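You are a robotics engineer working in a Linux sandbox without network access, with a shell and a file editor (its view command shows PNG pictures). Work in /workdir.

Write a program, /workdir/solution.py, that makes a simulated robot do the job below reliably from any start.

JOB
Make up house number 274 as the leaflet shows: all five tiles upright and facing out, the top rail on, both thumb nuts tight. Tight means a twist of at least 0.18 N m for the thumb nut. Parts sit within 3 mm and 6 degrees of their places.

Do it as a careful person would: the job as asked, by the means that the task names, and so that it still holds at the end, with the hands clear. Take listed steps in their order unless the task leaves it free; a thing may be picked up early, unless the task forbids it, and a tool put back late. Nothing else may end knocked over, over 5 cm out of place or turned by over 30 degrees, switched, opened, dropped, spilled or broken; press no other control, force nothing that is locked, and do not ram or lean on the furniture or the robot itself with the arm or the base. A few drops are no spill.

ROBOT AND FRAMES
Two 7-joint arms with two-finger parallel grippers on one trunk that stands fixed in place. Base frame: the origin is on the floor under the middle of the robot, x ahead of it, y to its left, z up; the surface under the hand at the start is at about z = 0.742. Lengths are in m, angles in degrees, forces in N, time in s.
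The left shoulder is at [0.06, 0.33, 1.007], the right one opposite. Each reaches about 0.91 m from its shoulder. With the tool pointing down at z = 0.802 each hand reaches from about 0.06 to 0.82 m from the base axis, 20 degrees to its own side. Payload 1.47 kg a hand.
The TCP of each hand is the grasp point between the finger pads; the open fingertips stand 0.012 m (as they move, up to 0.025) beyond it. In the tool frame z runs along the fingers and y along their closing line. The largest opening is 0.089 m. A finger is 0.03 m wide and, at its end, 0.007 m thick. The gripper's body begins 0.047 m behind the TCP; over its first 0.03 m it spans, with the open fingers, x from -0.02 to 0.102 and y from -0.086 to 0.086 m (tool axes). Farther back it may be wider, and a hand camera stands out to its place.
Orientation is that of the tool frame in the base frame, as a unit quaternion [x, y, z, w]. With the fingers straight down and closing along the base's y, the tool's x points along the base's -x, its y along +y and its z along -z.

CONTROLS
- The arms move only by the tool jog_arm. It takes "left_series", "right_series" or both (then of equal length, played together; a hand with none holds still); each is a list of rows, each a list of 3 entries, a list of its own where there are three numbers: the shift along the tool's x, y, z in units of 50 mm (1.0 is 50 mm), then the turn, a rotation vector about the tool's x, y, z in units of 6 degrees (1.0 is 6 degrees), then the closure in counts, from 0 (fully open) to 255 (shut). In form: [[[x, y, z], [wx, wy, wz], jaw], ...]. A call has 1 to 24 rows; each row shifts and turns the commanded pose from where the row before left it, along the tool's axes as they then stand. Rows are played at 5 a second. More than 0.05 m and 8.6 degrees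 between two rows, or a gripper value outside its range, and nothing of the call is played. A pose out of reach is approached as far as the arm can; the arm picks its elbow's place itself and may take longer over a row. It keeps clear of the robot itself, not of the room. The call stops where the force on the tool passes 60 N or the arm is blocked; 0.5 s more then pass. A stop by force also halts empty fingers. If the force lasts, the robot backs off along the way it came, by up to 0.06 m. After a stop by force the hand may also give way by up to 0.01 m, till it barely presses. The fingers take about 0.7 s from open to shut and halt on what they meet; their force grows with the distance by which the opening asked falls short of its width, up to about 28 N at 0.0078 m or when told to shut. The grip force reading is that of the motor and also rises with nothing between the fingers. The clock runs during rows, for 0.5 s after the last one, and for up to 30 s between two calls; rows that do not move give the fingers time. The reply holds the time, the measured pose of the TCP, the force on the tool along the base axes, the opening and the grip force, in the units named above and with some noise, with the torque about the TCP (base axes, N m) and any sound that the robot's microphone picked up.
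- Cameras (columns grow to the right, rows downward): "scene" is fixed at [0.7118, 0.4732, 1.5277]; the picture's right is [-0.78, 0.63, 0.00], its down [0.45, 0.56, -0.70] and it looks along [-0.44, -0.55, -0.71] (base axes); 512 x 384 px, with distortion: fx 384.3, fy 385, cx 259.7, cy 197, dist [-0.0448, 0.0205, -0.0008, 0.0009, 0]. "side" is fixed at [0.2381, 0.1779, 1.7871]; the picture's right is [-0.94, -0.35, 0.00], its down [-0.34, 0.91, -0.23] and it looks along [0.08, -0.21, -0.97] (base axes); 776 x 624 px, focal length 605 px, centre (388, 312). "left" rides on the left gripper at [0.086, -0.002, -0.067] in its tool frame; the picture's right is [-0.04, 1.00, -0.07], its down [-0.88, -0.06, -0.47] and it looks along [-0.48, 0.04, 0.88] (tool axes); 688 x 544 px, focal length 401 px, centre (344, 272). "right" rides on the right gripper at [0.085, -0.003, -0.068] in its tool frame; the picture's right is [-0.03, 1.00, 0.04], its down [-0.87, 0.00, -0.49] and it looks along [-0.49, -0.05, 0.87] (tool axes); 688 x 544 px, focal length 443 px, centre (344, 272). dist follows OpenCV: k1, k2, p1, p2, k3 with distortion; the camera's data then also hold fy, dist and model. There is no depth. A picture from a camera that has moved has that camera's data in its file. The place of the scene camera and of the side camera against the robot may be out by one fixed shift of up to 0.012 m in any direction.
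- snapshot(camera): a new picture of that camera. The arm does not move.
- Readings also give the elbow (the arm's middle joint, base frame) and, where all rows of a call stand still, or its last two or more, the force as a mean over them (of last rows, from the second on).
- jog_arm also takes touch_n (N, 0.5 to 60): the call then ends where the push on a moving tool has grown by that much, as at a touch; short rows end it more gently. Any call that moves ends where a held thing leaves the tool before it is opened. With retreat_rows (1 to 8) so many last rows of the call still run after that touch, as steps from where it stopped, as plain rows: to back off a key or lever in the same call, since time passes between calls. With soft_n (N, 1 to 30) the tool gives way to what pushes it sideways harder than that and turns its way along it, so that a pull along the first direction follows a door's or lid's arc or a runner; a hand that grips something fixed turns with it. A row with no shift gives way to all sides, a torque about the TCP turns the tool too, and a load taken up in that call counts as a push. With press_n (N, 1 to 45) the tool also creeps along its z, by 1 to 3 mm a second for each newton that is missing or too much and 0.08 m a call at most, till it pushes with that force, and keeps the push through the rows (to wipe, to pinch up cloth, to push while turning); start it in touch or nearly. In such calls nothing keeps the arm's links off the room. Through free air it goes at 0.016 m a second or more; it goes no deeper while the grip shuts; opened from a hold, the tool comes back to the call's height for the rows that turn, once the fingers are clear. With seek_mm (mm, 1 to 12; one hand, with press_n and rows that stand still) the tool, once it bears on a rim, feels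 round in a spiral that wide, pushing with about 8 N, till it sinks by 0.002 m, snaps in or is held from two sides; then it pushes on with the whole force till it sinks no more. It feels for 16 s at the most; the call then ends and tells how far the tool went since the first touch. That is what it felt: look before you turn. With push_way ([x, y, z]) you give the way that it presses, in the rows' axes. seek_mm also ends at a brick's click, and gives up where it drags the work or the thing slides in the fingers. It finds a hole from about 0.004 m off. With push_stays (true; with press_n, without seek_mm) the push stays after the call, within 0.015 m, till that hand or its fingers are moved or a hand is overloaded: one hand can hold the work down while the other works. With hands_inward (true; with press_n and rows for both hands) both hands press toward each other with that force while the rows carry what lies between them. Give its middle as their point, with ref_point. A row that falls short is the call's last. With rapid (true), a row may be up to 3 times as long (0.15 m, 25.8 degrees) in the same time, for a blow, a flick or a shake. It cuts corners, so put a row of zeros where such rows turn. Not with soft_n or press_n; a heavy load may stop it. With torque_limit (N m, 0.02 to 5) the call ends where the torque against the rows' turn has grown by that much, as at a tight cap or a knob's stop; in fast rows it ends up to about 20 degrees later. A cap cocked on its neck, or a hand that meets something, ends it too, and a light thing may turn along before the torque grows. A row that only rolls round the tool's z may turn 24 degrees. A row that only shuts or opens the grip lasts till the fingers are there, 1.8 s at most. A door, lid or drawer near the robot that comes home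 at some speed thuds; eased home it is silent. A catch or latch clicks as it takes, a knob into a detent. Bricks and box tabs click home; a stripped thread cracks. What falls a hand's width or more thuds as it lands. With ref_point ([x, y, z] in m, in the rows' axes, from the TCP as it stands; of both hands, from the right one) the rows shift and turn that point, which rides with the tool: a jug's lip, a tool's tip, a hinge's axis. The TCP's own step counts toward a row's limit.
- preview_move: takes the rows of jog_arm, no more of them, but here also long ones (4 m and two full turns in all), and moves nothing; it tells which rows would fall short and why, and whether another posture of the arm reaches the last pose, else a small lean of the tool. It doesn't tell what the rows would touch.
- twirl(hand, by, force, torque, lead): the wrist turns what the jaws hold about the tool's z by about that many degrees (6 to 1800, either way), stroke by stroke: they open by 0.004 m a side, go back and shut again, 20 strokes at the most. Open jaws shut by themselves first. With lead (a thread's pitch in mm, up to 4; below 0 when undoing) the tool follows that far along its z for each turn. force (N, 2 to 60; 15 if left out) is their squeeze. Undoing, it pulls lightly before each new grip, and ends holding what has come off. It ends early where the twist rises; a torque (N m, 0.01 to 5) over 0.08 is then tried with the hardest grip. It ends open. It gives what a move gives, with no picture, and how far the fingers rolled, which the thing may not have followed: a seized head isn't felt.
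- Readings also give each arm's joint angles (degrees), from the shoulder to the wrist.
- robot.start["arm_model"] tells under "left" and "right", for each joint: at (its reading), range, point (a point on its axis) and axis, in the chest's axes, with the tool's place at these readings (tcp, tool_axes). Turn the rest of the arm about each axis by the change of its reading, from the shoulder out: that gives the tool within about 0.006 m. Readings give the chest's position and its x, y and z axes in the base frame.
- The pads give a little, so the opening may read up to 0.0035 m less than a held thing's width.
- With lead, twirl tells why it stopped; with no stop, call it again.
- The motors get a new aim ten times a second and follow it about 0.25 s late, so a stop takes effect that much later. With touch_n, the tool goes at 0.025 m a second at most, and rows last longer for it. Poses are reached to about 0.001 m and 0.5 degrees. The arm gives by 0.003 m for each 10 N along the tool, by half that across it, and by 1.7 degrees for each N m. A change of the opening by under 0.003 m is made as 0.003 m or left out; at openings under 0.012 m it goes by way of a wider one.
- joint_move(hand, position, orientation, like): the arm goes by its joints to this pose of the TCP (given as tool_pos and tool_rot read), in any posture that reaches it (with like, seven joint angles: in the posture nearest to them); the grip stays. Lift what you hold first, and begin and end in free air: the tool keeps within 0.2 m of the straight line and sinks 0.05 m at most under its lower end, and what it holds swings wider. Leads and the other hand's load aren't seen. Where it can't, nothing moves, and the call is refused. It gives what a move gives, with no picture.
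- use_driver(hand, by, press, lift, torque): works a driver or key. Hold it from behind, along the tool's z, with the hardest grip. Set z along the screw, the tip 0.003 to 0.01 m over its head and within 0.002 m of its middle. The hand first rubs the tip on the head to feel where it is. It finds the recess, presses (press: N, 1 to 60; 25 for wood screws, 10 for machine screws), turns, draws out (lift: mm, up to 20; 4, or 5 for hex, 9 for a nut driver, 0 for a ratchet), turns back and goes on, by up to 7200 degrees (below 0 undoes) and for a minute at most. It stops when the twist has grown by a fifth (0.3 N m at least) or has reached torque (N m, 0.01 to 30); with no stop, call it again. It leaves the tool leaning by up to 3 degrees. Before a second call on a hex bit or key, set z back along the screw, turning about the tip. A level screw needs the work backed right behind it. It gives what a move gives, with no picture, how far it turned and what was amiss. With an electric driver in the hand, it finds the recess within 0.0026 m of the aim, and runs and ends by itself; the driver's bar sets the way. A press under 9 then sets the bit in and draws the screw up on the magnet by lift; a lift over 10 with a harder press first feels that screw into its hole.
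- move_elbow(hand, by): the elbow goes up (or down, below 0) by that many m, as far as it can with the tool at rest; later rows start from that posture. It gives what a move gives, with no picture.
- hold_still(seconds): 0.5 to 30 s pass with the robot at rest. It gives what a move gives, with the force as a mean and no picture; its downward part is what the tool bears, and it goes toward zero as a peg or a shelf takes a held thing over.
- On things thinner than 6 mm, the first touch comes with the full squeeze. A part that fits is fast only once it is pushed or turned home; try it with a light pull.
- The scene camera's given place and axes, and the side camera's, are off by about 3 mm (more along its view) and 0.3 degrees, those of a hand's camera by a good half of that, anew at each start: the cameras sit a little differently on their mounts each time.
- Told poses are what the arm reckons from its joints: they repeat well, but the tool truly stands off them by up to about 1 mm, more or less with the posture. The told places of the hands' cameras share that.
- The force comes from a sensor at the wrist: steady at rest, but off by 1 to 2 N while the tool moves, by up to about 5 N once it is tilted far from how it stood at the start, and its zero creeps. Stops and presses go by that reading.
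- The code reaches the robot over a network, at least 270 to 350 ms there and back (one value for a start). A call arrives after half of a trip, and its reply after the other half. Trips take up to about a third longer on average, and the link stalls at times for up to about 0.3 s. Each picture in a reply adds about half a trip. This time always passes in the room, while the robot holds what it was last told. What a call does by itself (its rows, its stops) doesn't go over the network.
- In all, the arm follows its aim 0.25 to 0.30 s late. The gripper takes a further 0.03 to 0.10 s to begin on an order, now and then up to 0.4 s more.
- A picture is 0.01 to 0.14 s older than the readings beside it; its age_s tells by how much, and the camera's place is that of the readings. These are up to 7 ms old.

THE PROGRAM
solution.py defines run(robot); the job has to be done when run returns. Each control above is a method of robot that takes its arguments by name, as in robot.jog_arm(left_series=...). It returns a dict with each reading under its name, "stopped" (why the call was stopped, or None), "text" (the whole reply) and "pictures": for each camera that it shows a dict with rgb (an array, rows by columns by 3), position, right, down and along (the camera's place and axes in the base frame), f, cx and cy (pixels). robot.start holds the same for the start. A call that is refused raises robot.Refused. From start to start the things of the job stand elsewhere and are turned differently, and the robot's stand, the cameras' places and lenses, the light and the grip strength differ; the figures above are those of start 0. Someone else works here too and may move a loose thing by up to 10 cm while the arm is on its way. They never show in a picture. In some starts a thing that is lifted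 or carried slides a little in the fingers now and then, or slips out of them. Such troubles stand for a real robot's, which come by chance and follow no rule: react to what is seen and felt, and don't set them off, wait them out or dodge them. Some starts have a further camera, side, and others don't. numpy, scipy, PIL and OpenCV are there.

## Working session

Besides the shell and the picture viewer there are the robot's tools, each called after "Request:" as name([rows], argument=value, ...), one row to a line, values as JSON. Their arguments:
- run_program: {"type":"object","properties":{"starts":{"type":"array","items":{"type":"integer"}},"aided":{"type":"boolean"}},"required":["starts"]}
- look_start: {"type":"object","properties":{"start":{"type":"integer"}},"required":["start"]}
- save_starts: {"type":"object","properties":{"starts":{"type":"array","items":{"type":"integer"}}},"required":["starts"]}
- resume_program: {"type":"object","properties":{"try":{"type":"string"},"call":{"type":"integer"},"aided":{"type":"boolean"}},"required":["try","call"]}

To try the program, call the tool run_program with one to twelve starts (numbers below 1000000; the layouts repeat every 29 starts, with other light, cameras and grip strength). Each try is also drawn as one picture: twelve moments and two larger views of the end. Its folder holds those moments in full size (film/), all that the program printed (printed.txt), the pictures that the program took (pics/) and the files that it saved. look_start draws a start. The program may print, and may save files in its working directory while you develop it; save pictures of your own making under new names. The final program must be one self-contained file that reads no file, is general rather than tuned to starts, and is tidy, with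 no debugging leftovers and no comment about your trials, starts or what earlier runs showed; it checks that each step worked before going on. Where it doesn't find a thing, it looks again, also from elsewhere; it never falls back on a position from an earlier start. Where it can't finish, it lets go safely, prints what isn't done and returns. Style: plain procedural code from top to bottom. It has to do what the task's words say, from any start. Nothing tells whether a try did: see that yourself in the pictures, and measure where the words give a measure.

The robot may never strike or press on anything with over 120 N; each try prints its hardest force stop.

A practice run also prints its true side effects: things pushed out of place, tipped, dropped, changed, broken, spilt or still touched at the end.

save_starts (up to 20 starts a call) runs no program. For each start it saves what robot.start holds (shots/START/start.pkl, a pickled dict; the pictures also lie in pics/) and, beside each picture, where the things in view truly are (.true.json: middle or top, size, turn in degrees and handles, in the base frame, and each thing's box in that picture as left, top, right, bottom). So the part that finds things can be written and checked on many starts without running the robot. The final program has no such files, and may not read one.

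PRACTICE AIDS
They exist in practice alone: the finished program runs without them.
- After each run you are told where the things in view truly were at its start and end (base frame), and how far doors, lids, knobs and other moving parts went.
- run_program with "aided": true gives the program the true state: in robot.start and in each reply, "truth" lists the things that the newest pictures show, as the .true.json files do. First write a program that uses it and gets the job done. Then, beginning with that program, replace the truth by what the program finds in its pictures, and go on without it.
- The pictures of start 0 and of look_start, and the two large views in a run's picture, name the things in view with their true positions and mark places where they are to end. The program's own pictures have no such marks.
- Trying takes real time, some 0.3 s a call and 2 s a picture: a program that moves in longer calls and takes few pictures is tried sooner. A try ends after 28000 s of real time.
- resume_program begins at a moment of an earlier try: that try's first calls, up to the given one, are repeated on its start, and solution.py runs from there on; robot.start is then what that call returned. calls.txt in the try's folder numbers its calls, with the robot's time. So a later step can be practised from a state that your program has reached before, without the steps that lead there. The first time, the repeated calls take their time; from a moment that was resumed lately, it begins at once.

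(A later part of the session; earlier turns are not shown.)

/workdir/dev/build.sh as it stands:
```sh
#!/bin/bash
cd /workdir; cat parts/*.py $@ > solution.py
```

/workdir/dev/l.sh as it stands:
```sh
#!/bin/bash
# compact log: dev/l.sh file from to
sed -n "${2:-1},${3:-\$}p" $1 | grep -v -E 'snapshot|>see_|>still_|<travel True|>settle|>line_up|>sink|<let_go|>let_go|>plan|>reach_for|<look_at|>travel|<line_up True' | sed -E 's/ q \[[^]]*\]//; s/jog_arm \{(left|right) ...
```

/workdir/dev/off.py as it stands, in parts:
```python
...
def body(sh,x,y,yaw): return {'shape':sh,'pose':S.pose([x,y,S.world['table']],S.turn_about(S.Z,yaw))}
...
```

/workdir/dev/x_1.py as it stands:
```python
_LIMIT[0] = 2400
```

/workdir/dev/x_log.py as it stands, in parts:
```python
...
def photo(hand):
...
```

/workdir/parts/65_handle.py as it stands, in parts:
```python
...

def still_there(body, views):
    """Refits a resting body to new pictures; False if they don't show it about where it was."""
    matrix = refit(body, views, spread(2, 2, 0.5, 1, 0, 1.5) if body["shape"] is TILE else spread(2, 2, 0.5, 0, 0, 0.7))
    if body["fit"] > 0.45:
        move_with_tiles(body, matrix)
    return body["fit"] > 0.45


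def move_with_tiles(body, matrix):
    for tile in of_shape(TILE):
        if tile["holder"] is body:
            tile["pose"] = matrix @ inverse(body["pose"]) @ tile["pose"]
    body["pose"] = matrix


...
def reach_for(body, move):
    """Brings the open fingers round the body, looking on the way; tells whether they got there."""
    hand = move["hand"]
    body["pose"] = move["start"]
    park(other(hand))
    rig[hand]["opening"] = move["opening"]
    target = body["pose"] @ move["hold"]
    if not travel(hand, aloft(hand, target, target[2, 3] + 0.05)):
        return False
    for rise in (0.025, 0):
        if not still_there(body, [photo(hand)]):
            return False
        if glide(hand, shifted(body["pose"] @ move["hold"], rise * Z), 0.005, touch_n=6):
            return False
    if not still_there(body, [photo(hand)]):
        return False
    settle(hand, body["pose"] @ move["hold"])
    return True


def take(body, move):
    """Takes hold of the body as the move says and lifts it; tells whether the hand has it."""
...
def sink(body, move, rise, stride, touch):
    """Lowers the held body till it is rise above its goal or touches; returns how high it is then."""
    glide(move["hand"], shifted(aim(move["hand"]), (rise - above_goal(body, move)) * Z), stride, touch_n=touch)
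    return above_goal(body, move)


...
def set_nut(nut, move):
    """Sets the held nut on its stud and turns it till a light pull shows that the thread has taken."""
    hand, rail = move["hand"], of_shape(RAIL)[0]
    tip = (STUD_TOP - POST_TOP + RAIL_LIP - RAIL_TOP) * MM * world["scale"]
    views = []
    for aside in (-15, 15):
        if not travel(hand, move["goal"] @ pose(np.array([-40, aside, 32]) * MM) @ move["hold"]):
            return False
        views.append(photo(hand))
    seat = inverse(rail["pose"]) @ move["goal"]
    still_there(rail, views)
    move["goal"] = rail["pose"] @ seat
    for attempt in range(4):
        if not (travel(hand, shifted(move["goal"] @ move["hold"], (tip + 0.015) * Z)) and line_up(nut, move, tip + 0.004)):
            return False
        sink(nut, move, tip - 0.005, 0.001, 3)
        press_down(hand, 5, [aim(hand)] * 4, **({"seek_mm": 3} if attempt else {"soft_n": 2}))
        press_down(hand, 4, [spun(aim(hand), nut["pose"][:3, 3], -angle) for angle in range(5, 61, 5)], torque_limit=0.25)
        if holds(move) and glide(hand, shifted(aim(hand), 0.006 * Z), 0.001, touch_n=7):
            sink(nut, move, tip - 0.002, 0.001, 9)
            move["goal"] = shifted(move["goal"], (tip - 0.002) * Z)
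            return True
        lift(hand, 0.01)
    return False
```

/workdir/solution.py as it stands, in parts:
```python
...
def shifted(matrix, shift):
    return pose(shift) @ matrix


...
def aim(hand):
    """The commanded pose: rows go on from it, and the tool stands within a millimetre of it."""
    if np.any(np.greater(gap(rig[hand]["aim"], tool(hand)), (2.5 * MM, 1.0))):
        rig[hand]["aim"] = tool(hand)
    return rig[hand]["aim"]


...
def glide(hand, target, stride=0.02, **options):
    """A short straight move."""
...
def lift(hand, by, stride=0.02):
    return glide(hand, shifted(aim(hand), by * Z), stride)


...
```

View /workdir/start0/pics/000_scene.png

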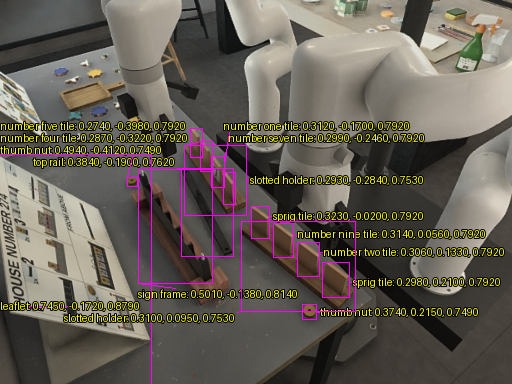

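```bash
cd /workdir && W=190 dev/l.sh runs/021_start86/log.txt 688 724; echo; W=190 dev/l.sh runs/021_start58/log.txt 575 612
```

```text
<see_in_hand True NUT<818.7 110.0 872.0 y11.5 t1.1@24> fit0.62
#254 j2} <813.2 107.9 889.5 y11.2 t40.5@11> w25.6 F [-0.1, 0.2, -0.9] T [-0.03, -0.07, -0.02] 
#255 j1} <813.1 107.9 889.6 y11.3 t40.4@11> w25.6 F [0.2, 0.2, -1.0] T [-0.03, -0.04, -0.02] 
#256 j8 touch_n=3} <813.3 107.9 888.0 y11.3 t40.4@11> w25.6 F [-0.1, 0.5, 0.3] T [-0.04, -0.04, -0.03] stopped in row 6 touch
<sink 0.01084 NUT<818.7 109.9 858.7 y11.5 t0.5@-6> fit0.62
#257 j4 press_n=5  soft_n=2} <813.4 107.8 887.9 y11.4 t40.8@11> w25.6 F [-0.6, 0.8, 4.6] T [0.01, -0.02, -0.02] 
#258 j12 press_n=4  torque_limit=0.25} <815.3 113.0 887.8 y-48.8 t41.0@-48> w25.6 F [0.1, 0.4, 3.1] T [-0.1, -0.04, -0.03] 
#259 j7 touch_n=7} <814.9 113.3 887.9 y-48.5 t40.5@-48> w25.6 F [0.4, 0.3, -1.0] T [-0.09, 0.01, -0.05] 
#260 j1} <814.9 113.5 899.1 y-48.5 t40.6@-49> w25.6 F [-0.1, 0.6, -1.4] T [-0.14, -0.05, -0.04] 
#261 j12} <813.5 108.7 905.3 y11.5 t40.3@10> w25.6 F [0.1, 0.3, -1.3] T [-0.03, -0.08, -0.03] 
#262 move_elbow {hand=left by=0.2} <813.5 108.6 905.3 y11.5 t40.0@11> w25.6 F [0.2, 0.5, -1.4] T [-0.05, -0.07, -0.05] left hand out of reach, approached as far as the arm can: row 1
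<see_in_hand True NUT<818.8 110.1 876.3 y11.5 t1.0@22> fit0.62
#264 j2} <813.1 107.9 892.7 y11.4 t41.0@11> w25.6 F [0.0, 0.3, -1.4] T [-0.04, -0.1, -0.04] 
#265 j1} <813.1 108.1 892.6 y11.4 t41.0@11> w25.6 F [0.1, 0.5, -1.3] T [-0.06, -0.09, -0.05] 
#266 j11 touch_n=3} <813.4 108.3 887.9 y11.4 t41.0@11> w25.6 F [0.5, 0.8, 0.1] T [-0.04, -0.02, -0.04] stopped in row 9 touch
<sink 0.01117 NUT<819.1 110.0 859.0 y11.5 t0.0@94> fit0.62
#267 j4 press_n=5  seek_mm=3} <811.6 109.4 884.4 y9.2 t41.4@8> w24.8 F [1.6, -1.5, 2.5] T [-0.07, -0.22, -0.21] the left tool went since the first touch: [-0.0017, 0.0016, -0.0035]
#268 j12 press_n=4  torque_limit=0.25} <813.5 114.9 884.0 y-50.6 t41.3@-51> w24.4 F [1.6, -2.7, 3.4] T [-0.01, -0.1, -0.02] 
#269 j7 touch_n=7} <813.2 115.0 884.1 y-50.6 t41.3@-52> w24.4 F [2.2, -2.6, -2.0] T [-0.01, -0.22, -0.04] 
#270 j1} <812.0 115.4 884.5 y-50.6 t40.7@-52> w24.4 F [3.1, -2.8, -10.1] T [0.04, -0.31, -0.05] 
#271 j12} <814.9 112.1 913.9 y11.7 t40.3@11> w24.4 F [0.4, 0.7, -1.2] T [-0.07, -0.04, -0.07] 
#272 move_elbow {hand=left by=0.2} <814.6 112.2 914.1 y11.8 t40.3@11> w24.4 F [0.4, 0.3, -1.4] T [-0.02, -0.06, -0.02] left hand out of reach, approached as far as the arm can: row 1
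<travel False
<set_nut False NUT<820.1 113.7 885.1 y11.6 t0.8@41> fit0.62

#210 j2} <510.9 22.3 905.5 y-48.4 t0.6@-24> w26.0 F [0.4, 0.1, -0.9] T [-0.01, 0.05, -0.02] 
#211 j1} <510.9 22.4 905.4 y-48.4 t0.6@-24> w26.0 F [0.4, -0.1, -0.6] T [0.01, 0.06, -0.01] 
#212 j11 touch_n=3} <511.2 22.9 901.0 y-48.4 t0.6@-24> w26.0 F [-0.5, 0.5, -1.3] T [0.02, 0.02, -0.01] stopped in row 6 touch
<sink 0.01196 NUT<512.1 22.0 872.9 y-48.5 t0.3@-167> fit0.79
#213 j4 press_n=5  soft_n=2} <511.2 22.6 899.1 y-48.4 t0.6@-24> w26.0 F [-1.3, 2.0, 5.2] T [0.08, 0.15, -0.01] 
#214 j12 press_n=4  torque_limit=0.25} <512.2 23.2 898.9 y-108.6 t0.6@-99> w25.5 F [-0.6, 3.1, 4.1] T [0.05, 0.01, 0.01] 
#215 j7 touch_n=7} <511.7 23.0 898.9 y-108.6 t0.6@-99> w25.5 F [0.8, 0.3, -2.8] T [0.04, -0.03, -0.01] stopped in row 7 touch
#216 j2 touch_n=9} <511.7 23.0 898.9 y-108.6 t0.6@-107> w25.5 F [0.0, 0.7, 1.6] T [0.06, 0.03, -0.02] 
<sink 0.009862 NUT<511.3 21.8 870.8 y-108.7 t0.2@80> fit0.79
<set_nut True NUT<511.3 21.8 870.8 y-108.7 t0.2@80> fit0.79
#217 j2} <511.8 22.9 898.0 y-108.6 t0.6@-107> w32.0 F [0.0, -0.2, -0.4] T [0.03, 0.01, -0.01] 
#218 j4} <512.2 23.4 938.6 y-108.6 t0.6@-99> w32.0 F [0.2, 0.0, -0.3] T [0.02, 0.02, -0.01] 
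<still_there True NUT<511.7 22.4 869.8 y-48.6 t0.0@149> fit0.79
>run_down NUT<511.7 22.4 869.8 y-48.6 t0.0@149> fit0.79
<plan_strokes  NUT<511.7 22.4 869.8 y-48.6 t0.0@149> fit0.79
#220 j24} <512.1 23.5 947.5 y53.2 t0.3@-89> w39.3 F [0.2, -0.2, -0.3] T [0.04, 0.03, 0.0] 
#221 j1} <512.0 23.3 947.4 y56.5 t0.2@-106> w39.3 F [0.2, 0.1, -0.5] T [0.0, 0.03, -0.01] 
<still_there True NUT<511.0 21.4 870.0 y56.4 t0.0@149> fit0.82
#223 j5 touch_n=6} <511.2 21.7 923.1 y56.5 t0.2@-106> w39.3 F [0.5, 0.1, -0.4] T [-0.01, 0.07, 0.0] 
<still_there True NUT<511.2 21.4 870.2 y56.4 t0.0@149> fit0.81
#225 j5 touch_n=6} <511.6 22.1 897.5 y56.5 t0.2@-106> w39.3 F [0.4, -0.2, -0.3] T [0.03, 0.06, -0.01] 
<still_there True NUT<511.2 21.8 870.5 y56.4 t0.0@149> fit0.80
#227 j1} <511.6 22.0 897.4 y56.5 t0.2@-106> w39.3 F [0.3, 0.0, -0.1] T [0.0, 0.05, -0.01] 
```

```bash
cd /workdir && python3 - <<'E'
import re
p='parts/65_handle.py'; s=open(p).read()
s=s.replace('''    if body["fit"] > 0.45:
        move_with_tiles(body, matrix)
    return body["fit"] > 0.45
''','''    if body["fit"] > 0.4:
        move_with_tiles(body, matrix)
    return body["fit"] > least
''').replace('def still_there(body, views):','def still_there(body, views, least=0.4):')
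s=s.replace('''    for rise in (0.025, 0):
        if not still_there(body, [photo(hand)]):
            return False
''','''    for rise, least in ((0.025, 0.4), (0, 0.25)):
        if not still_there(body, [photo(hand)], least):
            return False
''').replace('''    if not still_there(body, [photo(hand)]):
        return False
    settle''','''    if not still_there(body, [photo(hand)], 0.25):
        return False
    settle''')
s=s.replace('''glide(hand, shifted(aim(hand), 0.006 * Z), 0.001, touch_n=7):
            sink(nut, move, tip - 0.002, 0.001, 9)
''','''glide(hand, shifted(aim(hand), 0.016 * Z), 0.001, touch_n=8):
            lift(hand, -0.002)
''').replace('''            return True
        lift(hand, 0.01)
    return False
''','''            return True
    return False
''')
open(p,'w').write(s)
E
echo "_LIMIT[0] = 4500" > dev/x_1.py; bash dev/build.sh dev/x_log.py dev/x_1.py; grep -c while solution.py; timeout 250 python3 dev/t8.py 21 15 2>&1 | tail -30 | cut -c1-200
```

```text
0
21 l8/40 c2 | r8/20 c22>l8/40 c3 | l8/10 c0 | l8/20 c1 | r8/10 c16>l8/30 c1 | R l20/15 c0 | N l25/0 c0 | N r25/50 c5  [6s]
15 l7/10 c2 | r48/40 c6 d36 | l7/10 c0 | l7/20 c1 | r7/0 c15>l7/30 c1 | R l19/15 o24 c2 | N l24/0 c0 | N r24/50 c7  [5s]
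```

Request:
run_program(starts=[88,89,90,92,99,102,108,115])

```text
start 88: the program ran to its end; ended at 377 s after 176 calls; force stops 0; side effects: the hand isn't clear of sign rail; picture: runs/023_start88/film.png
truly, at the start (base frame, m): sprig tile middle [0.389, -0.178, 0.778], turned 105.0 degrees; number two tile middle [0.339, 0.231, 0.778], turned -85.0 degrees; number seven tile middle [0.41, -0.246, 0.778], turned -73.0 degrees; number four tile middle [0.346, 0.16, 0.778], turned -85.0 degrees; sprig tile middle [0.36, 0.019, 0.778], turned 97.0 degrees; top rail middle [0.493, -0.095, 0.75], turned -88.0 degrees; thumb nut middle [0.631, 0.137, 0.738], turned -25.0 degrees; thumb nut middle [0.681, -0.127, 0.738], turned 161.0 degrees; number five tile middle [0.43, -0.314, 0.778], turned -73.0 degrees; number nine tile middle [0.353, 0.09, 0.778], turned -85.0 degrees; slotted holder middle [0.4, -0.212, 0.742], turned -73.0 degrees; number one tile middle [0.369, -0.109, 0.778], turned -73.0 degrees; slotted holder middle [0.35, 0.125, 0.742], turned -85.0 degrees; sign frame middle [0.594, -0.028, 0.798], turned -85.0 degrees; star piece middle [0.521, -0.557, 0.738], turned -108.0 degrees
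truly, at the end (base frame, m): sprig tile middle [0.583, 0.083, 0.795], turned -85.0 degrees; number two tile middle [0.588, 0.026, 0.795], turned -84.0 degrees; number seven tile middle [0.594, -0.027, 0.795], turned -85.0 degrees; number four tile middle [0.599, -0.084, 0.795], turned -85.0 degrees; sprig tile middle [0.604, -0.138, 0.795], turned -85.0 degrees; top rail middle [0.594, -0.027, 0.849], turned -85.0 degrees; thumb nut middle [0.631, 0.137, 0.738], turned -25.0 degrees; thumb nut middle [0.681, -0.127, 0.738], turned 161.0 degrees; sign frame middle [0.594, -0.028, 0.798], turned -85.0 degrees; number one tile middle [0.369, -0.109, 0.778], turned -73.0 degrees; leaflet middle [0.837, 0.067, 0.862], turned -78.0 degrees; number nine tile middle [0.353, 0.09, 0.778], turned -84.0 degrees; slotted holder middle [0.4, -0.211, 0.742], turned -73.0 degrees; slotted holder middle [0.349, 0.125, 0.742], turned -84.0 degrees; number five tile middle [0.43, -0.314, 0.778], turned -73.0 degrees
Not done: no hand can take the part to its place

start 89: the program ran to its end; ended at 363 s after 175 calls; force stops 0; side effects: sign four is still touched; picture: runs/023_start89/film.png
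truly, at the start (base frame, m): sprig tile middle [0.515, -0.2, 0.788], turned -69.0 degrees; number two tile middle [0.468, -0.073, 0.788], turned -69.0 degrees; number seven tile middle [0.639, -0.328, 0.788], turned 141.0 degrees; number four tile middle [0.444, -0.01, 0.788], turned 111.0 degrees; sprig tile middle [0.691, -0.371, 0.788], turned 141.0 degrees; top rail middle [0.611, -0.051, 0.761], turned 130.0 degrees; thumb nut middle [0.438, 0.063, 0.75], turned -86.0 degrees; thumb nut middle [0.762, -0.302, 0.75], turned -70.0 degrees; number one tile middle [0.587, -0.285, 0.788], turned -39.0 degrees; number nine tile middle [0.492, -0.136, 0.788], turned -69.0 degrees; slotted holder middle [0.665, -0.349, 0.754], turned -39.0 degrees; slotted holder middle [0.48, -0.105, 0.754], turned -69.0 degrees; number five tile middle [0.743, -0.414, 0.788], turned -39.0 degrees; sign frame middle [0.727, -0.106, 0.807], turned -51.0 degrees
truly, at the end (base frame, m): sprig tile middle [0.661, -0.025, 0.804], turned -51.0 degrees; number two tile middle [0.695, -0.065, 0.804], turned -51.0 degrees; number seven tile middle [0.728, -0.107, 0.804], turned -51.0 degrees; number four tile middle [0.766, -0.155, 0.883], turned -51.0 degrees; sprig tile middle [0.794, -0.189, 0.804], turned -51.0 degrees; top rail middle [0.611, -0.051, 0.761], turned 130.0 degrees; thumb nut middle [0.438, 0.063, 0.75], turned -86.0 degrees; thumb nut middle [0.762, -0.302, 0.75], turned -70.0 degrees; sign frame middle [0.728, -0.106, 0.807], turned -51.0 degrees; leaflet middle [0.884, 0.043, 0.873], turned -40.0 degrees; number one tile middle [0.587, -0.285, 0.788], turned -39.0 degrees; slotted holder middle [0.665, -0.349, 0.754], turned -39.0 degrees; number five tile middle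 [0.743, -0.414, 0.788], turned -39.0 degrees; number nine tile middle [0.492, -0.136, 0.788], turned -69.0 degrees; slotted holder middle [0.48, -0.104, 0.754], turned -69.0 degrees
Not done: failed

start 90: the program ran to its end; ended at 266 s after 131 calls; force stops 0; side effects: sign two is still touched; picture: runs/023_start90/film.png
truly, at the start (base frame, m): sprig tile middle [0.31, 0.165, 0.778], turned 134.0 degrees; number two tile middle [0.451, 0.013, 0.778], turned 133.0 degrees; number seven tile middle [0.61, -0.205, 0.778], turned 135.0 degrees; number four tile middle [0.357, 0.114, 0.778], turned 133.0 degrees; sprig tile middle [0.659, -0.254, 0.778], turned 135.0 degrees; top rail middle [0.629, -0.063, 0.751], turned -54.0 degrees; thumb nut middle [0.488, 0.142, 0.739], turned 41.0 degrees; thumb nut middle [0.78, -0.218, 0.739], turned -127.0 degrees; number one tile middle [0.562, -0.156, 0.778], turned -45.0 degrees; number nine tile middle [0.404, 0.063, 0.778], turned -47.0 degrees; slotted holder middle [0.381, 0.089, 0.743], turned -47.0 degrees; slotted holder middle [0.634, -0.23, 0.743], turned -45.0 degrees; number five tile middle [0.707, -0.304, 0.778], turned -45.0 degrees; sign frame middle [0.692, 0.049, 0.797], turned -49.0 degrees
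truly, at the end (base frame, m): sprig tile middle [0.622, 0.13, 0.794], turned -49.0 degrees; number two tile middle [0.657, 0.09, 0.856], turned -50.0 degrees; number seven tile middle [0.61, -0.205, 0.778], turned 135.0 degrees; number four tile middle [0.357, 0.114, 0.778], turned 133.0 degrees; sprig tile middle [0.762, -0.032, 0.794], turned -49.0 degrees; top rail middle [0.629, -0.063, 0.751], turned -54.0 degrees; thumb nut middle [0.488, 0.142, 0.739], turned 41.0 degrees; thumb nut middle [0.78, -0.218, 0.739], turned -127.0 degrees; sign frame middle [0.692, 0.049, 0.797], turned -49.0 degrees; leaflet middle [0.821, 0.194, 0.86], turned -47.0 degrees; number nine tile middle [0.404, 0.063, 0.778], turned -47.0 degrees; number one tile middle [0.562, -0.156, 0.778], turned -45.0 degrees; slotted holder middle [0.38, 0.089, 0.743], turned -47.0 degrees; slotted holder middle [0.634, -0.23, 0.743], turned -45.0 degrees; number five tile middle [0.707, -0.304, 0.778], turned -45.0 degrees
Not done: failed

start 92: the program ran to its end; ended at 708 s after 311 calls; force stops 0; side effects: none; picture: runs/023_start92/film.png
truly, at the start (base frame, m): sprig tile middle [0.348, -0.111, 0.797], turned 96.0 degrees; number two tile middle [0.359, -0.541, 0.797], turned -87.0 degrees; number seven tile middle [0.364, -0.258, 0.797], turned -85.0 degrees; number four tile middle [0.34, -0.037, 0.797], turned 96.0 degrees; sprig tile middle [0.362, -0.615, 0.797], turned 93.0 degrees; top rail middle [0.458, -0.407, 0.767], turned -106.0 degrees; thumb nut middle [0.542, -0.068, 0.755], turned -8.0 degrees; thumb nut middle [0.461, -0.744, 0.755], turned 77.0 degrees; number nine tile middle [0.356, -0.185, 0.797], turned -84.0 degrees;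 slotted holder middle [0.352, -0.148, 0.759], turned -84.0 degrees; number one tile middle [0.356, -0.467, 0.797], turned -87.0 degrees; slotted holder middle [0.361, -0.578, 0.759], turned -87.0 degrees; number five tile middle [0.366, -0.689, 0.797], turned -87.0 degrees; sign frame middle [0.553, -0.357, 0.817], turned -88.0 degrees
truly, at the end (base frame, m): sprig tile middle [0.556, -0.471, 0.814], turned -88.0 degrees; number two tile middle [0.551, -0.299, 0.814], turned -88.0 degrees; number seven tile middle [0.552, -0.356, 0.814], turned -88.0 degrees; number four tile middle [0.554, -0.415, 0.814], turned -88.0 degrees; sprig tile middle [0.548, -0.241, 0.814], turned -88.0 degrees; top rail middle [0.554, -0.356, 0.871], turned -88.0 degrees; thumb nut middle [0.548, -0.202, 0.871], turned 170.0 degrees; thumb nut middle [0.557, -0.511, 0.871], turned -25.0 degrees; number one tile middle [0.356, -0.467, 0.797], turned -87.0 degrees; slotted holder middle [0.361, -0.578, 0.759], turned -87.0 degrees; number five tile middle [0.366, -0.689, 0.797], turned -87.0 degrees; number nine tile middle [0.356, -0.185, 0.797], turned -84.0 degrees; sign frame middle [0.553, -0.357, 0.817], turned -88.0 degrees
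truly, parts that move: door lever turns from 0 (shut) to 40 (open) degrees: -0 at the start, -0 to -0 on the way, -0 at the end; door turns from 0 (shut) to 100 (open) degrees: 0 at the start, 0 to 0 on the way, 0 at the end

start 99: the program ran to its end; ended at 189 s after 66 calls; force stops 0; side effects: none; picture: runs/023_start99/film.png
truly, at the start (base frame, m): sprig tile middle [0.381, 0.027, 0.792], turned -47.0 degrees; number two tile middle [0.429, -0.027, 0.792], turned -47.0 degrees; number seven tile middle [0.527, -0.133, 0.792], turned 134.0 degrees; number four tile middle [0.658, -0.33, 0.792], turned -54.0 degrees; sprig tile middle [0.616, -0.271, 0.792], turned 126.0 degrees; top rail middle [0.622, -0.037, 0.764], turned -52.0 degrees; thumb nut middle [0.419, -0.135, 0.752], turned -67.0 degrees; thumb nut middle [0.86, -0.346, 0.752], turned 100.0 degrees; number one tile middle [0.573, -0.213, 0.792], turned -54.0 degrees; number five tile middle [0.701, -0.388, 0.792], turned -54.0 degrees; slotted holder middle [0.637, -0.301, 0.756], turned -54.0 degrees; number nine tile middle [0.478, -0.08, 0.792], turned -47.0 degrees; slotted holder middle [0.454, -0.053, 0.756], turned -47.0 degrees; sign frame middle [0.692, -0.035, 0.812], turned -49.0 degrees; leaflet middle [0.832, 0.024, 0.88], turned -47.0 degrees
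truly, at the end (base frame, m): sprig tile middle [0.381, 0.027, 0.792], turned -47.0 degrees; number two tile middle [0.429, -0.027, 0.792], turned -47.0 degrees; number seven tile middle [0.527, -0.133, 0.792], turned 134.0 degrees; number four tile middle [0.658, -0.33, 0.792], turned -54.0 degrees; sprig tile middle [0.616, -0.271, 0.792], turned 126.0 degrees; top rail middle [0.622, -0.037, 0.764], turned -52.0 degrees; thumb nut middle [0.419, -0.135, 0.752], turned -67.0 degrees; thumb nut middle [0.86, -0.346, 0.752], turned 100.0 degrees
Not done: the frame, the two holders, the rail and the two nuts were not all found

start 102: the program ran to its end; ended at 291 s after 143 calls; force stops 0; side effects: sign two is still touched; picture: runs/023_start102/film.png
truly, at the start (base frame, m): sprig tile middle [0.412, 0.038, 0.778], turned 143.0 degrees; number two tile middle [0.524, -0.045, 0.778], turned 143.0 degrees; number seven tile middle [0.696, -0.2, 0.778], turned 138.0 degrees; number four tile middle [0.356, 0.08, 0.778], turned 143.0 degrees; sprig tile middle [0.644, -0.153, 0.778], turned 138.0 degrees; top rail middle [0.604, 0.066, 0.75], turned -52.0 degrees; thumb nut middle [0.473, 0.162, 0.739], turned 28.0 degrees; thumb nut middle [0.875, -0.092, 0.739], turned 160.0 degrees; number nine tile middle [0.468, -0.003, 0.778], turned -37.0 degrees; number one tile middle [0.593, -0.106, 0.778], turned -42.0 degrees; slotted holder middle [0.44, 0.017, 0.742], turned -37.0 degrees; slotted holder middle [0.67, -0.177, 0.742], turned -42.0 degrees; sign frame middle [0.704, 0.071, 0.797], turned -45.0 degrees; number five tile middle [0.747, -0.247, 0.778], turned -42.0 degrees
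truly, at the end (base frame, m): sprig tile middle [0.627, 0.147, 0.794], turned -45.0 degrees; number two tile middle [0.666, 0.107, 0.857], turned -45.0 degrees; number seven tile middle [0.696, -0.2, 0.778], turned 138.0 degrees; number four tile middle [0.356, 0.08, 0.778], turned 143.0 degrees; sprig tile middle [0.78, -0.006, 0.794], turned -45.0 degrees; top rail middle [0.604, 0.066, 0.75], turned -52.0 degrees; thumb nut middle [0.473, 0.162, 0.739], turned 28.0 degrees; thumb nut middle [0.875, -0.092, 0.739], turned 160.0 degrees; sign frame middle [0.704, 0.07, 0.797], turned -45.0 degrees; leaflet middle [0.824, 0.258, 0.871], turned -32.0 degrees; number one tile middle [0.593, -0.106, 0.778], turned -42.0 degrees; number nine tile middle [0.468, -0.003, 0.778], turned -37.0 degrees; slotted holder middle [0.44, 0.017, 0.742], turned -37.0 degrees; slotted holder middle [0.67, -0.177, 0.742], turned -42.0 degrees; number five tile middle [0.747, -0.247, 0.778], turned -42.0 degrees
Not done: failed

start 108: the program ran to its end; ended at 953 s after 406 calls; force stops 0; side effects: none; picture: runs/023_start108/film.png
truly, at the start (base frame, m): sprig tile middle [0.428, 0.072, 0.787], turned 144.0 degrees; number two tile middle [0.728, -0.225, 0.787], turned -39.0 degrees; number seven tile middle [0.368, 0.116, 0.787], turned 145.0 degrees; number four tile middle [0.671, -0.178, 0.787], turned 140.0 degrees; sprig tile middle [0.547, -0.016, 0.787], turned 145.0 degrees; top rail middle [0.58, 0.09, 0.758], turned -36.0 degrees; thumb nut middle [0.567, 0.398, 0.746], turned 50.0 degrees; thumb nut middle [0.751, -0.056, 0.746], turned -120.0 degrees; number nine tile middle [0.487, 0.028, 0.787], turned -36.0 degrees; number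 one tile middle [0.613, -0.132, 0.787], turned -39.0 degrees; slotted holder middle [0.458, 0.05, 0.75], turned -36.0 degrees; sign frame middle [0.72, 0.096, 0.808], turned -46.0 degrees; slotted holder middle [0.7, -0.201, 0.75], turned -39.0 degrees; number five tile middle [0.786, -0.271, 0.787], turned -39.0 degrees
truly, at the end (base frame, m): sprig tile middle [0.641, 0.178, 0.805], turned -46.0 degrees; number two tile middle [0.681, 0.136, 0.805], turned -46.0 degrees; number seven tile middle [0.721, 0.095, 0.805], turned -46.0 degrees; number four tile middle [0.761, 0.054, 0.805], turned -46.0 degrees; sprig tile middle [0.801, 0.013, 0.805], turned -46.0 degrees; top rail middle [0.72, 0.094, 0.861], turned -46.0 degrees; thumb nut middle [0.613, 0.206, 0.861], turned -142.0 degrees; thumb nut middle [0.828, -0.015, 0.861], turned 150.0 degrees

start 115: the program ran to its end; ended at 1053 s after 429 calls; force stops 0; side effects: none; picture: runs/023_start115/film.png
truly, at the start (base frame, m): sprig tile middle [0.672, 0.222, 0.783], turned 84.0 degrees; number two tile middle [0.564, -0.27, 0.783], turned -94.0 degrees; number seven tile middle [0.65, 0.005, 0.783], turned 85.0 degrees; number four tile middle [0.665, 0.149, 0.783], turned 84.0 degrees; sprig tile middle [0.567, -0.197, 0.783], turned -92.0 degrees; top rail middle [0.713, -0.048, 0.754], turned -99.0 degrees; thumb nut middle [0.534, 0.193, 0.742], turned -124.0 degrees; thumb nut middle [0.699, -0.295, 0.742], turned -156.0 degrees; number one tile middle [0.57, -0.125, 0.783], turned -92.0 degrees; slotted holder middle [0.566, -0.234, 0.746], turned -92.0 degrees; number five tile middle [0.562, -0.343, 0.783], turned -92.0 degrees; number nine tile middle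 [0.658, 0.077, 0.783], turned -96.0 degrees; slotted holder middle [0.661, 0.113, 0.746], turned -96.0 degrees
truly, at the end (base frame, m): sprig tile middle [0.802, -0.152, 0.8], turned -93.0 degrees; number two tile middle [0.812, 0.017, 0.8], turned -93.0 degrees; number seven tile middle [0.808, -0.039, 0.8], turned -93.0 degrees; number four tile middle [0.805, -0.096, 0.8], turned -93.0 degrees; sprig tile middle [0.815, 0.074, 0.8], turned -93.0 degrees; top rail middle [0.808, -0.039, 0.856], turned -94.0 degrees; thumb nut middle [0.817, 0.111, 0.856], turned 95.0 degrees; thumb nut middle [0.799, -0.191, 0.856], turned 95.0 degrees
```

```bash
cd /workdir; for s in 90; do f=runs/023_start$s/log.txt; n=$(grep -n "<plan" $f | tail -1 | cut -d: -f1); grep "<plan" $f | tail -1 | cut -c1-330; W=150 dev/l.sh $f $n | head -64; done
```

```text
 <plan {hold=<-0.5 0.0 47.1 y180.0 t10.0@0> width=0.007668 opening=0.02567 steady=True cost=16.25 hand=left index=72 start=<450.1 12.5 777.9 y132.7 t0.0@29> goal=<655.6 89.8 794.1 y-49.2 t0.0@-98> drop=0 last=True} TILE2<450.1 12.5 777.9 y132.7 t0.0@29>
<plan  TILE2<450.1 12.5 777.9 y132.7 t0.0@29>
>take TILE2<450.1 12.5 777.9 y132.7 t0.0@29> 
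#83 j24} <279.6 -477.5 1116.4 y-20.4 t0.0@0> w55.0 F [0.0, 0.3, 0.2] T [-0.04, 0.0, -0.01] 
#84 j1} <279.9 -477.3 1116.4 y-20.3 t0.0@0> w55.0 F [0.1, 0.4, 0.2] T [-0.06, 0.01, 0.0] 
#85 move_elbow {hand=right by=0.2} <280.0 -477.1 1116.3 y-20.4 t0.0@0> w55.0 F [0.0, 0.4, -0.1] T [-0.05, 0.01, 0.0] right hand out of reach, approach
#86 j24} <448.7 11.7 875.4 y-47.4 t10.0@133> w25.6 F [0.2, 0.4, 0.1] T [-0.09, 0.03, 0.01] 
<still_there True TILE2<451.0 12.6 777.9 y132.8 t0.0@42> fit0.79
#88 j5 touch_n=6} <450.3 11.2 850.5 y-47.3 t10.0@133> w25.6 F [0.4, -0.2, 0.2] T [0.01, 0.06, 0.01] 
<still_there True TILE2<450.5 13.1 777.9 y132.8 t0.1@42> fit0.72
#90 j6 touch_n=6} <448.9 11.7 826.5 y-47.3 t10.0@133> w25.6 F [0.3, 0.2, 0.4] T [-0.04, 0.05, 0.03] 
<still_there True TILE2<450.3 13.2 777.7 y132.8 t0.1@42> fit0.70
#92 j1} <451.0 12.7 824.0 y-47.3 t10.0@133> w25.6 F [0.4, 0.2, 0.2] T [-0.04, 0.08, 0.02] 
<reach_for True TILE2<450.3 13.2 777.7 y132.8 t0.1@42> fit0.70
#93 j2} <450.9 12.6 824.0 y-47.3 t9.9@133> w7.7 F [0.4, 0.2, 0.2] T [-0.03, 0.06, 0.03] 
#94 j4} <451.4 12.6 859.6 y-47.3 t9.9@133> w7.7 F [0.8, -0.3, -0.6] T [0.01, 0.13, 0.02] 
<take True TILE2<450.8 13.2 813.3 y132.8 t0.1@42> fit0.70
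>set_tile TILE2<450.8 13.2 813.3 y132.8 t0.1@42> fit0.70 
#95 j24} <604.9 70.8 972.5 y86.2 t5.2@-49> w7.7 F [0.0, 0.7, -0.3] T [-0.12, 0.03, 0.01] 
#96 j10} <655.8 90.5 928.6 y130.7 t10.0@-49> w7.7 F [0.0, 0.2, -0.2] T [-0.04, 0.01, -0.01] 
<see_in_hand True TILE2<655.7 90.4 882.0 y-49.1 t0.6@-48> fit0.71
<see_seat 0.6622 FRAME<692.5 49.3 732.6 y-49.2 t0.0@-98>
#98 j2} <657.5 90.2 919.7 y130.8 t10.5@-50> w7.7 F [-0.2, 0.4, 0.4] T [-0.05, -0.01, 0.0] 
#99 j1} <657.5 90.1 920.0 y130.8 t10.5@-50> w7.7 F [-0.1, 0.3, -0.2] T [-0.06, 0.0, 0.0] 
<see_in_hand True TILE2<657.8 89.3 873.5 y-49.1 t0.3@-2> fit0.70
<see_seat 0.6844 FRAME<692.3 48.7 732.6 y-49.2 t0.0@-98>
#101 j3} <658.0 90.0 899.8 y130.8 t10.5@-50> w7.7 F [0.2, 0.3, -0.3] T [-0.05, 0.04, 0.0] 
#102 j8 touch_n=4} <657.8 90.2 894.2 y130.7 t10.4@-50> w7.7 F [-0.4, 0.7, -0.1] T [-0.02, 0.06, 0.01] stopped in row 6 touch
<sink 0.05375 TILE2<658.1 89.5 847.7 y-49.1 t0.3@-22> fit0.70
#103 j1} <657.6 89.9 903.2 y130.7 t10.6@-49> w7.7 F [0.0, 0.5, -0.4] T [-0.08, 0.02, -0.01] 
<see_in_hand True TILE2<657.4 89.6 856.9 y-49.1 t0.5@-35> fit0.67
<see_seat 0.73 FRAME<692.5 48.4 732.4 y-49.2 t0.0@-98>
#105 j1} <656.8 88.5 900.7 y130.7 t11.1@-48> w7.7 F [0.3, 0.4, -0.4] T [-0.07, 0.07, -0.02] 
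#106 j1} <656.8 88.8 900.6 y130.7 t11.1@-48> w7.7 F [0.2, 0.4, -0.2] T [-0.06, 0.05, -0.02] 
#107 j8 touch_n=4} <656.5 90.0 893.9 y130.7 t11.0@-47> w7.7 F [-0.3, 0.8, -0.3] T [-0.05, 0.02, -0.01] stopped in row 6 touch
<sink 0.05383 TILE2<656.7 89.7 847.6 y-49.0 t0.2@-102> fit0.67
#108 j1} <656.4 89.1 902.7 y130.7 t11.1@-48> w7.7 F [-0.1, 0.4, -0.6] T [-0.07, 0.01, -0.01] 
<see_in_hand True TILE2<656.4 89.3 857.0 y-49.1 t0.1@-136> fit0.67
<see_seat 0.6334 FRAME<693.6 47.9 732.3 y-49.4 t0.0@-98>
#110 j1} <658.7 87.5 900.2 y130.7 t11.1@-49> w7.7 F [-0.1, 0.3, -0.5] T [-0.07, 0.0, -0.01] 
#111 j1} <659.3 88.1 899.4 y130.7 t11.1@-49> w7.7 F [0.0, 0.3, -0.3] T [-0.07, 0.0, 0.0] 
#112 j8 touch_n=4} <659.9 88.1 895.6 y130.7 t11.1@-48> w7.7 F [0.1, 0.4, 0.3] T [-0.1, -0.03, 0.01] stopped in row 6 touch
<sink 0.05624 TILE2<659.9 88.3 849.9 y-49.1 t0.1@-136> fit0.67
#113 j1} <659.6 88.1 903.7 y130.7 t11.1@-49> w7.7 F [-0.3, 0.3, -0.8] T [-0.06, -0.05, 0.01] 
<see_in_hand True TILE2<660.2 87.1 857.0 y-49.1 t0.3@131> fit0.70
<see_seat 0.6606 FRAME<692.7 48.4 732.2 y-49.4 t0.0@-98>
#115 j1} <656.4 90.1 900.6 y130.2 t11.2@-48> w7.7 F [0.1, 0.4, -0.4] T [-0.07, 0.03, -0.01] 
#116 j1} <655.3 89.2 900.1 y130.2 t11.1@-49> w7.7 F [0.0, 0.4, -0.4] T [-0.06, 0.02, 0.0] 
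#117 j8 touch_n=4} <655.5 89.9 893.3 y130.2 t11.0@-48> w7.7 F [0.1, 0.7, -0.5] T [-0.01, -0.04, 0.02] stopped in row 7 touch
<sink 0.05304 TILE2<656.2 89.0 846.6 y-49.6 t0.3@159> fit0.70
#118 j1} <655.6 89.3 902.2 y130.2 t10.7@-50> w7.7 F [-0.2, 0.6, -0.6] T [-0.1, 0.01, -0.01] 
<see_in_hand True TILE2<656.0 88.4 856.0 y-49.6 t0.5@114> fit0.65
<see_seat 0.6873 FRAME<693.5 47.4 732.2 y-49.3 t0.0@-98>
#120 j1} <658.5 88.0 900.6 y130.4 t10.0@-49> w7.7 F [0.4, 0.1, -0.1] T [-0.03, 0.06, -0.01] 
#121 j1} <658.5 88.0 900.4 y130.4 t10.0@-49> w7.7 F [-0.2, 0.3, -0.3] T [-0.05, -0.01, 0.01] 
#122 j1} <659.4 86.1 900.1 y130.4 t10.0@-49> w7.7 F [-0.1, 0.4, -0.3] T [-0.08, 0.0, -0.01] 
#123 j8 touch_n=4} <659.7 86.1 896.2 y130.4 t10.0@-49> w7.7 F [0.0, 0.4, 0.4] T [-0.08, -0.02, -0.01] stopped in row 6 touch
<sink 0.05647 TILE2<659.8 85.6 850.0 y-49.5 t0.2@-31> fit0.65
#124 j1} <659.6 86.4 904.0 y130.4 t9.9@-49> w7.7 F [0.0, 0.6, -0.7] T [-0.12, 0.01, 0.0] 
<see_in_hand True TILE2<659.4 86.0 857.4 y-49.4 t0.8@-44> fit0.68
<see_seat 0.6613 FRAME<693.4 47.7 732.0 y-49.3 t0.0@-98>
#126 j1} <657.9 88.7 900.5 y130.4 t10.5@-50> w7.7 F [-0.2, 0.4, -0.4] T [-0.07, -0.02, -0.01] 
#127 j1} <658.0 88.9 900.2 y130.4 t10.5@-50> w7.7 F [-0.2, 0.5, -0.3] T [-0.09, -0.02, -0.01] 
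#128 j1} <657.3 90.3 899.8 y130.4 t10.5@-50> w7.7 F [0.0, 0.4, -0.5] T [-0.08, 0.0, -0.01] 
#129 j8 touch_n=4} <657.6 90.0 893.6 y130.4 t10.5@-50> w7.7 F [-0.1, 0.3, -0.2] T [-0.04, -0.01, 0.0] stopped in row 6 touch
```

```bash
cd /workdir && for s in 89 102; do f=runs/023_start$s/log.txt; n=$(grep -n "<plan" $f | tail -1 | cut -d: -f1); grep "<plan" $f | tail -1 | cut -c1-260; W=150 dev/l.sh $f $n | grep -E "<see|<sink|<take|<set_t" | head -30; done; cat dev/crop.py; cat dev/mkresume.py; cat dev/x_2.py
```

```text
 <plan {hold=<-5.1 0.0 48.3 y0.0 t40.0@0> width=0.007505 opening=0.02551 steady=True cost=16.99 hand=right index=41 start=<443.9 -9.9 787.5 y110.6 t0.0@111> goal=<761.5 -148.9 804.2 y-50.8 t0.0@-157> drop=0 last=True} TILE4<443.9 -9.9 787.5 y110.6 t0.0@111>
<take True TILE4<445.1 -10.3 822.8 y110.5 t0.1@74> fit0.76
<see_in_hand True TILE4<761.0 -149.2 891.1 y-50.9 t0.3@14> fit0.49
<see_seat 0.7504 FRAME<727.6 -106.4 744.1 y-50.8 t0.0@-157>
<see_in_hand True TILE4<760.9 -147.0 883.3 y-50.9 t0.7@-26> fit0.49
<see_seat 0.7139 FRAME<727.8 -106.6 744.1 y-50.8 t0.0@-157>
<sink 0.06185 TILE4<757.3 -133.6 866.0 y-50.3 t1.6@-164> fit0.49
<see_in_hand True TILE4<751.5 -126.1 873.5 y-50.1 t1.7@-104> fit0.57
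<see_seat 0.6518 FRAME<727.8 -106.7 744.0 y-50.8 t0.0@-157>
<sink 0.06868 TILE4<763.8 -144.0 872.7 y-50.1 t1.9@-148> fit0.57
<see_in_hand True TILE4<764.5 -145.4 878.3 y-50.2 t2.7@170> fit0.49
<see_seat 0.6584 FRAME<727.7 -106.9 743.9 y-50.8 t0.0@-157>
<sink 0.0677 TILE4<763.1 -144.3 871.7 y-50.5 t1.6@-176> fit0.49
<see_in_hand True TILE4<762.5 -144.2 879.1 y-50.6 t1.5@-175> fit0.49
<see_seat 0.6541 FRAME<727.8 -106.6 743.9 y-50.8 t0.0@-157>
<sink 0.06826 TILE4<761.6 -144.0 872.2 y-50.6 t1.8@-172> fit0.49
<see_in_hand True TILE4<767.2 -152.1 869.0 y-50.8 t12.2@136> fit0.65
<see_seat 0.6939 FRAME<728.1 -106.5 743.9 y-50.9 t0.0@-157>
<sink 0.06121 TILE4<762.2 -148.7 865.1 y-50.9 t0.2@173> fit0.65
<see_in_hand True TILE4<759.7 -148.5 870.7 y-50.9 t0.8@-48> fit0.60
<see_seat 0.7051 FRAME<727.7 -106.5 743.9 y-50.9 t0.0@-157>
<sink 0.05941 TILE4<759.5 -146.0 863.3 y-51.0 t0.2@120> fit0.60
<set_tile False TILE4<759.1 -147.2 870.8 y-50.9 t0.1@124> fit0.60
 <plan {hold=<-0.5 0.0 47.3 y180.0 t10.0@0> width=0.007748 opening=0.02575 steady=True cost=16.57 hand=left index=72 start=<522.6 -45.5 777.8 y143.4 t0.0@-79> goal=<664.6 107.5 794.3 y-44.8 t0.0@-88> drop=0 last=True} TILE2<522.6 -45.5 777.8 y143.4 t0.0@-79>
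<take True TILE2<522.2 -43.6 813.7 y143.5 t0.1@176> fit0.78
<see_in_hand True TILE2<664.4 106.3 881.3 y-44.8 t0.4@-30> fit0.63
<see_seat 0.7111 FRAME<705.1 69.7 732.2 y-44.8 t0.0@-88>
<see_in_hand True TILE2<665.5 108.4 877.3 y-44.8 t1.0@125> fit0.60
<see_seat 0.7658 FRAME<705.0 69.2 732.1 y-44.8 t0.0@-88>
<sink 0.06061 TILE2<666.4 106.6 854.7 y-45.0 t0.3@72> fit0.60
<see_in_hand True TILE2<666.6 106.0 861.1 y-44.9 t0.3@6> fit0.57
<see_seat 0.6592 FRAME<705.8 68.9 731.9 y-44.7 t0.0@-88>
<sink 0.05991 TILE2<667.4 106.8 853.8 y-44.9 t0.3@60> fit0.57
<see_in_hand True TILE2<666.7 107.3 861.4 y-44.9 t0.3@35> fit0.58
<see_seat 0.7445 FRAME<705.4 68.7 731.9 y-44.8 t0.0@-88>
<sink 0.05987 TILE2<667.3 106.9 853.8 y-44.9 t0.3@35> fit0.58
<see_in_hand True TILE2<666.9 107.1 861.3 y-44.9 t0.3@11> fit0.58
<see_seat 0.75 FRAME<705.7 68.4 731.9 y-44.8 t0.0@-88>
<sink 0.05989 TILE2<666.5 106.3 853.8 y-44.9 t0.3@11> fit0.58
<see_in_hand True TILE2<665.9 106.6 861.6 y-44.9 t0.3@26> fit0.59
<see_seat 0.6836 FRAME<706.4 68.5 731.7 y-44.7 t0.0@-88>
<sink 0.06029 TILE2<668.5 105.8 854.0 y-44.9 t0.3@26> fit0.59
<see_in_hand True TILE2<668.8 105.4 861.0 y-44.9 t0.4@-11> fit0.59
<see_seat 0.7427 FRAME<706.1 68.2 731.7 y-44.8 t0.0@-88>
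<sink 0.05928 TILE2<666.3 106.1 853.0 y-44.8 t0.4@-85> fit0.59
<set_tile False TILE2<665.8 106.9 860.6 y-44.8 t0.5@-73> fit0.59
from off import *
# crop.py RUN shape index k size cols n1 n2r ...
d=glob.glob('runs/'+sys.argv[1]+'*')[0];ims=[]
for n in sys.argv[7:]:
    v=restore(d,int(n.rstrip('r')));b=S.of_shape(getattr(S,sys.argv[2]))[int(sys.argv[3])];z=int(sys.argv[5])
    ims.append(draw(v,[] if 'r' in n else [b for b in S.everything() if len(b['shape']['edges'])],float(sys.argv[4]),float(os.environ.get('G',.6)),'r' not in n,(S.on_part(b,float(os.environ.get('OX',0)),0,float(os.environ.get('OZ',0)))[:3,3],(z,z))))
mont(ims,int(sys.argv[6]),'pics/m.png',1,sys.argv[7:])
from off import *
import base64,zlib
d=glob.glob('runs/'+sys.argv[1]+'*')[0];n=int(sys.argv[2])
M=pickle.load(open(d+'/meta.pkl','rb'));m=M[n];restore(d,n)
def L(x):
    if isinstance(x,np.ndarray):return {'__a':x.tolist()}
    if isinstance(x,np.generic):return x.item()
    if isinstance(x,dict):return {k:L(v) for k,v in x.items()}
    if isinstance(x,(list,tuple)):return [L(v) for v in x]
    return x
arms={h:{k:S.rig[h][k] for k in('shoulder','upper','fore','offset','length','mount','trim')} for h in S.HANDS}
open('dev/x_state.py','w').write('''
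def resume_up(robot):
    import json
    m, arms = json.loads(%r, object_hook=lambda d: np.array(d["__a"]) if "__a" in d else d)
    rig.update(robot=robot, readings=robot.start)
    world.update(scale=m["scale"], table=m["table"], things=[dict(b, shape=globals()[b["shape"]]) for b in m["things"]])
    for b in world["things"]:
        if b.get("holder") is not None: b["holder"] = world["things"][b["holder"]]
    world["frame"] = world["things"][0]
    for h in HANDS:
        rig[h] = dict(arms[h], aim=tool(h), opening=m["asked"][h], held=None if m["held"][h] is None else world["things"][m["held"][h]])
'''%json.dumps(L([m,arms])))
def peek(point, toward, d=.13, hand="left"):
    for h, target in itertools.islice(viewpoints((hand,), point, unit(toward), d), 60):
        if clearance(gripper(h, target, OPEN), gripper(other(h), tool(other(h)), OPEN)) > .03 and travel(h, target): return photo(h)
def run(robot):
    resume_up(robot)
    F = world["frame"]; hand = "right"; tile = rig[hand]["held"]; R = F["pose"][:3, :3]
    glide(hand, shifted(aim(hand), -.012 * Z), .002, touch_n=4)
    peek(on_part(F, 0, 0, 100)[:3, 3], R @ [-.3, -1, .5], .16)
    photo(hand)
    press_down(hand, 6, [aim(hand)] * 4, seek_mm=4)
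    photo("left"); photo(hand)
_LIMIT[0] = 500
```

```bash
cd /workdir && cat dev/off.py; for s in 89 90 102; do f=runs/023_start$s/log.txt; n=$(grep -n "<plan" $f | tail -1 | cut -d: -f1); echo $s $(tail -n +$n $f | grep snapshot | awk '{print $1}' | tr -d '#' | tr '\n' ' '); done
```

```text
import sys,types,glob,pickle,os,time
sys.path.insert(0,'/workdir/dev')
from tools import *
from layouts import things
np.set_printoptions(suppress=True,linewidth=170,precision=3)
S=types.ModuleType('S')
for f in sorted(glob.glob('/workdir/parts/*.py')): exec(compile(open(f).read(),f,'exec'),S.__dict__)
def start(s):
    S.set_up(types.SimpleNamespace(start=pickle.load(open(f'/workdir/shots/{s}/start.pkl','rb'))))

def views(d,skip0=True):
    out=[]
    for f in sorted(glob.glob(d+'/pics/*.png')):
        h=f[:-4].split('_')[-1]
        if h in S.HANDS and not(skip0 and '/000_' in f):
            v=S.as_view(h,load(f),S.OPEN);v['file']=f;out.append(v)
    return out
def draw(v,bodies,k=1,g=.7,fing=False,crop=None):
    im=(255*(v['rgb'][...,::-1]/255.)**g).astype(np.uint8);im=cv2.resize(im,None,fx=k,fy=k,interpolation=cv2.INTER_CUBIC)
    for b in list(bodies)+(S.fingers(v) if fing else []):
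        l,n,_=S.edges_in_view(b,v,bodies)
        if not len(l):continue
        p=S.project(v,S.apply(S.placement(b),l));o,c=S.nearest_edges(v,p,n,3)
        for q,oo,cc in zip((p+.5)*k-.5,o,c):
            cv2.circle(im,(int(q[0]*16),int(q[1]*16)),8,(0,255,0) if abs(oo)<1 and cc>.3 else (0,0,255),-1,cv2.LINE_AA,4)
    if crop is not None:
        c=(S.project(v,crop[0])*k).astype(int);im=cv2.getRectSubPix(im,crop[1],(float(c[0]),float(c[1])))
    return im
def body(sh,x,y,yaw): return {'shape':sh,'pose':S.pose([x,y,S.world['table']],S.turn_about(S.Z,yaw))}
def trims(): return [np.r_[S.rig[h]['trim'][:3,3]*1000,np.degrees(S.rotvec(S.rig[h]['trim'][:3,:3]))].round(2) for h in S.HANDS]
def restore(d,n=None):
    "world as it was at photo n of a run; returns that view"
    s=int(d.rstrip('/').split('start')[-1].split('_')[0]);start(s%29)
    M=pickle.load(open(d+'/meta.pkl','rb'));n=n or max(M);m=M[n]
    S.world.update(scale=m['scale'],table=m['table'],things=[dict(b,shape=getattr(S,b['shape'].replace('STAND','FRAME'))) for b in m['things']])
    for b in S.world['things']:
        if b.get('holder') is not None:b['holder']=S.world['things'][b['holder']]
    if S.world['things']:S.world['frame']=S.world['things'][0]
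    for h in S.HANDS:S.rig[h].update(trim=m['trims'][h],mount=m['mounts'][h])
    return view(d,n,M)
def view(d,n,M=None):
    M=M or pickle.load(open(d+'/meta.pkl','rb'));m=M[n]
    fs=sorted(glob.glob(d+'/pics/*t.png'),key=lambda f:int(os.path.basename(f).split('_')[0]))
    v=S.as_view(m['hand'],load(fs[list(M).index(n)-len(M)]),m['opening']);v['n']=n;return v
def allviews(d):
    M=pickle.load(open(d+'/meta.pkl','rb'));return [view(d,n,M) for n in M]
89 130 132 134 139 141 146 151 157 163 169 175
90 87 89 91 97 100 104 109 114 119 125 131
102 99 101 103 110 113 118 122 127 132 137 143
```

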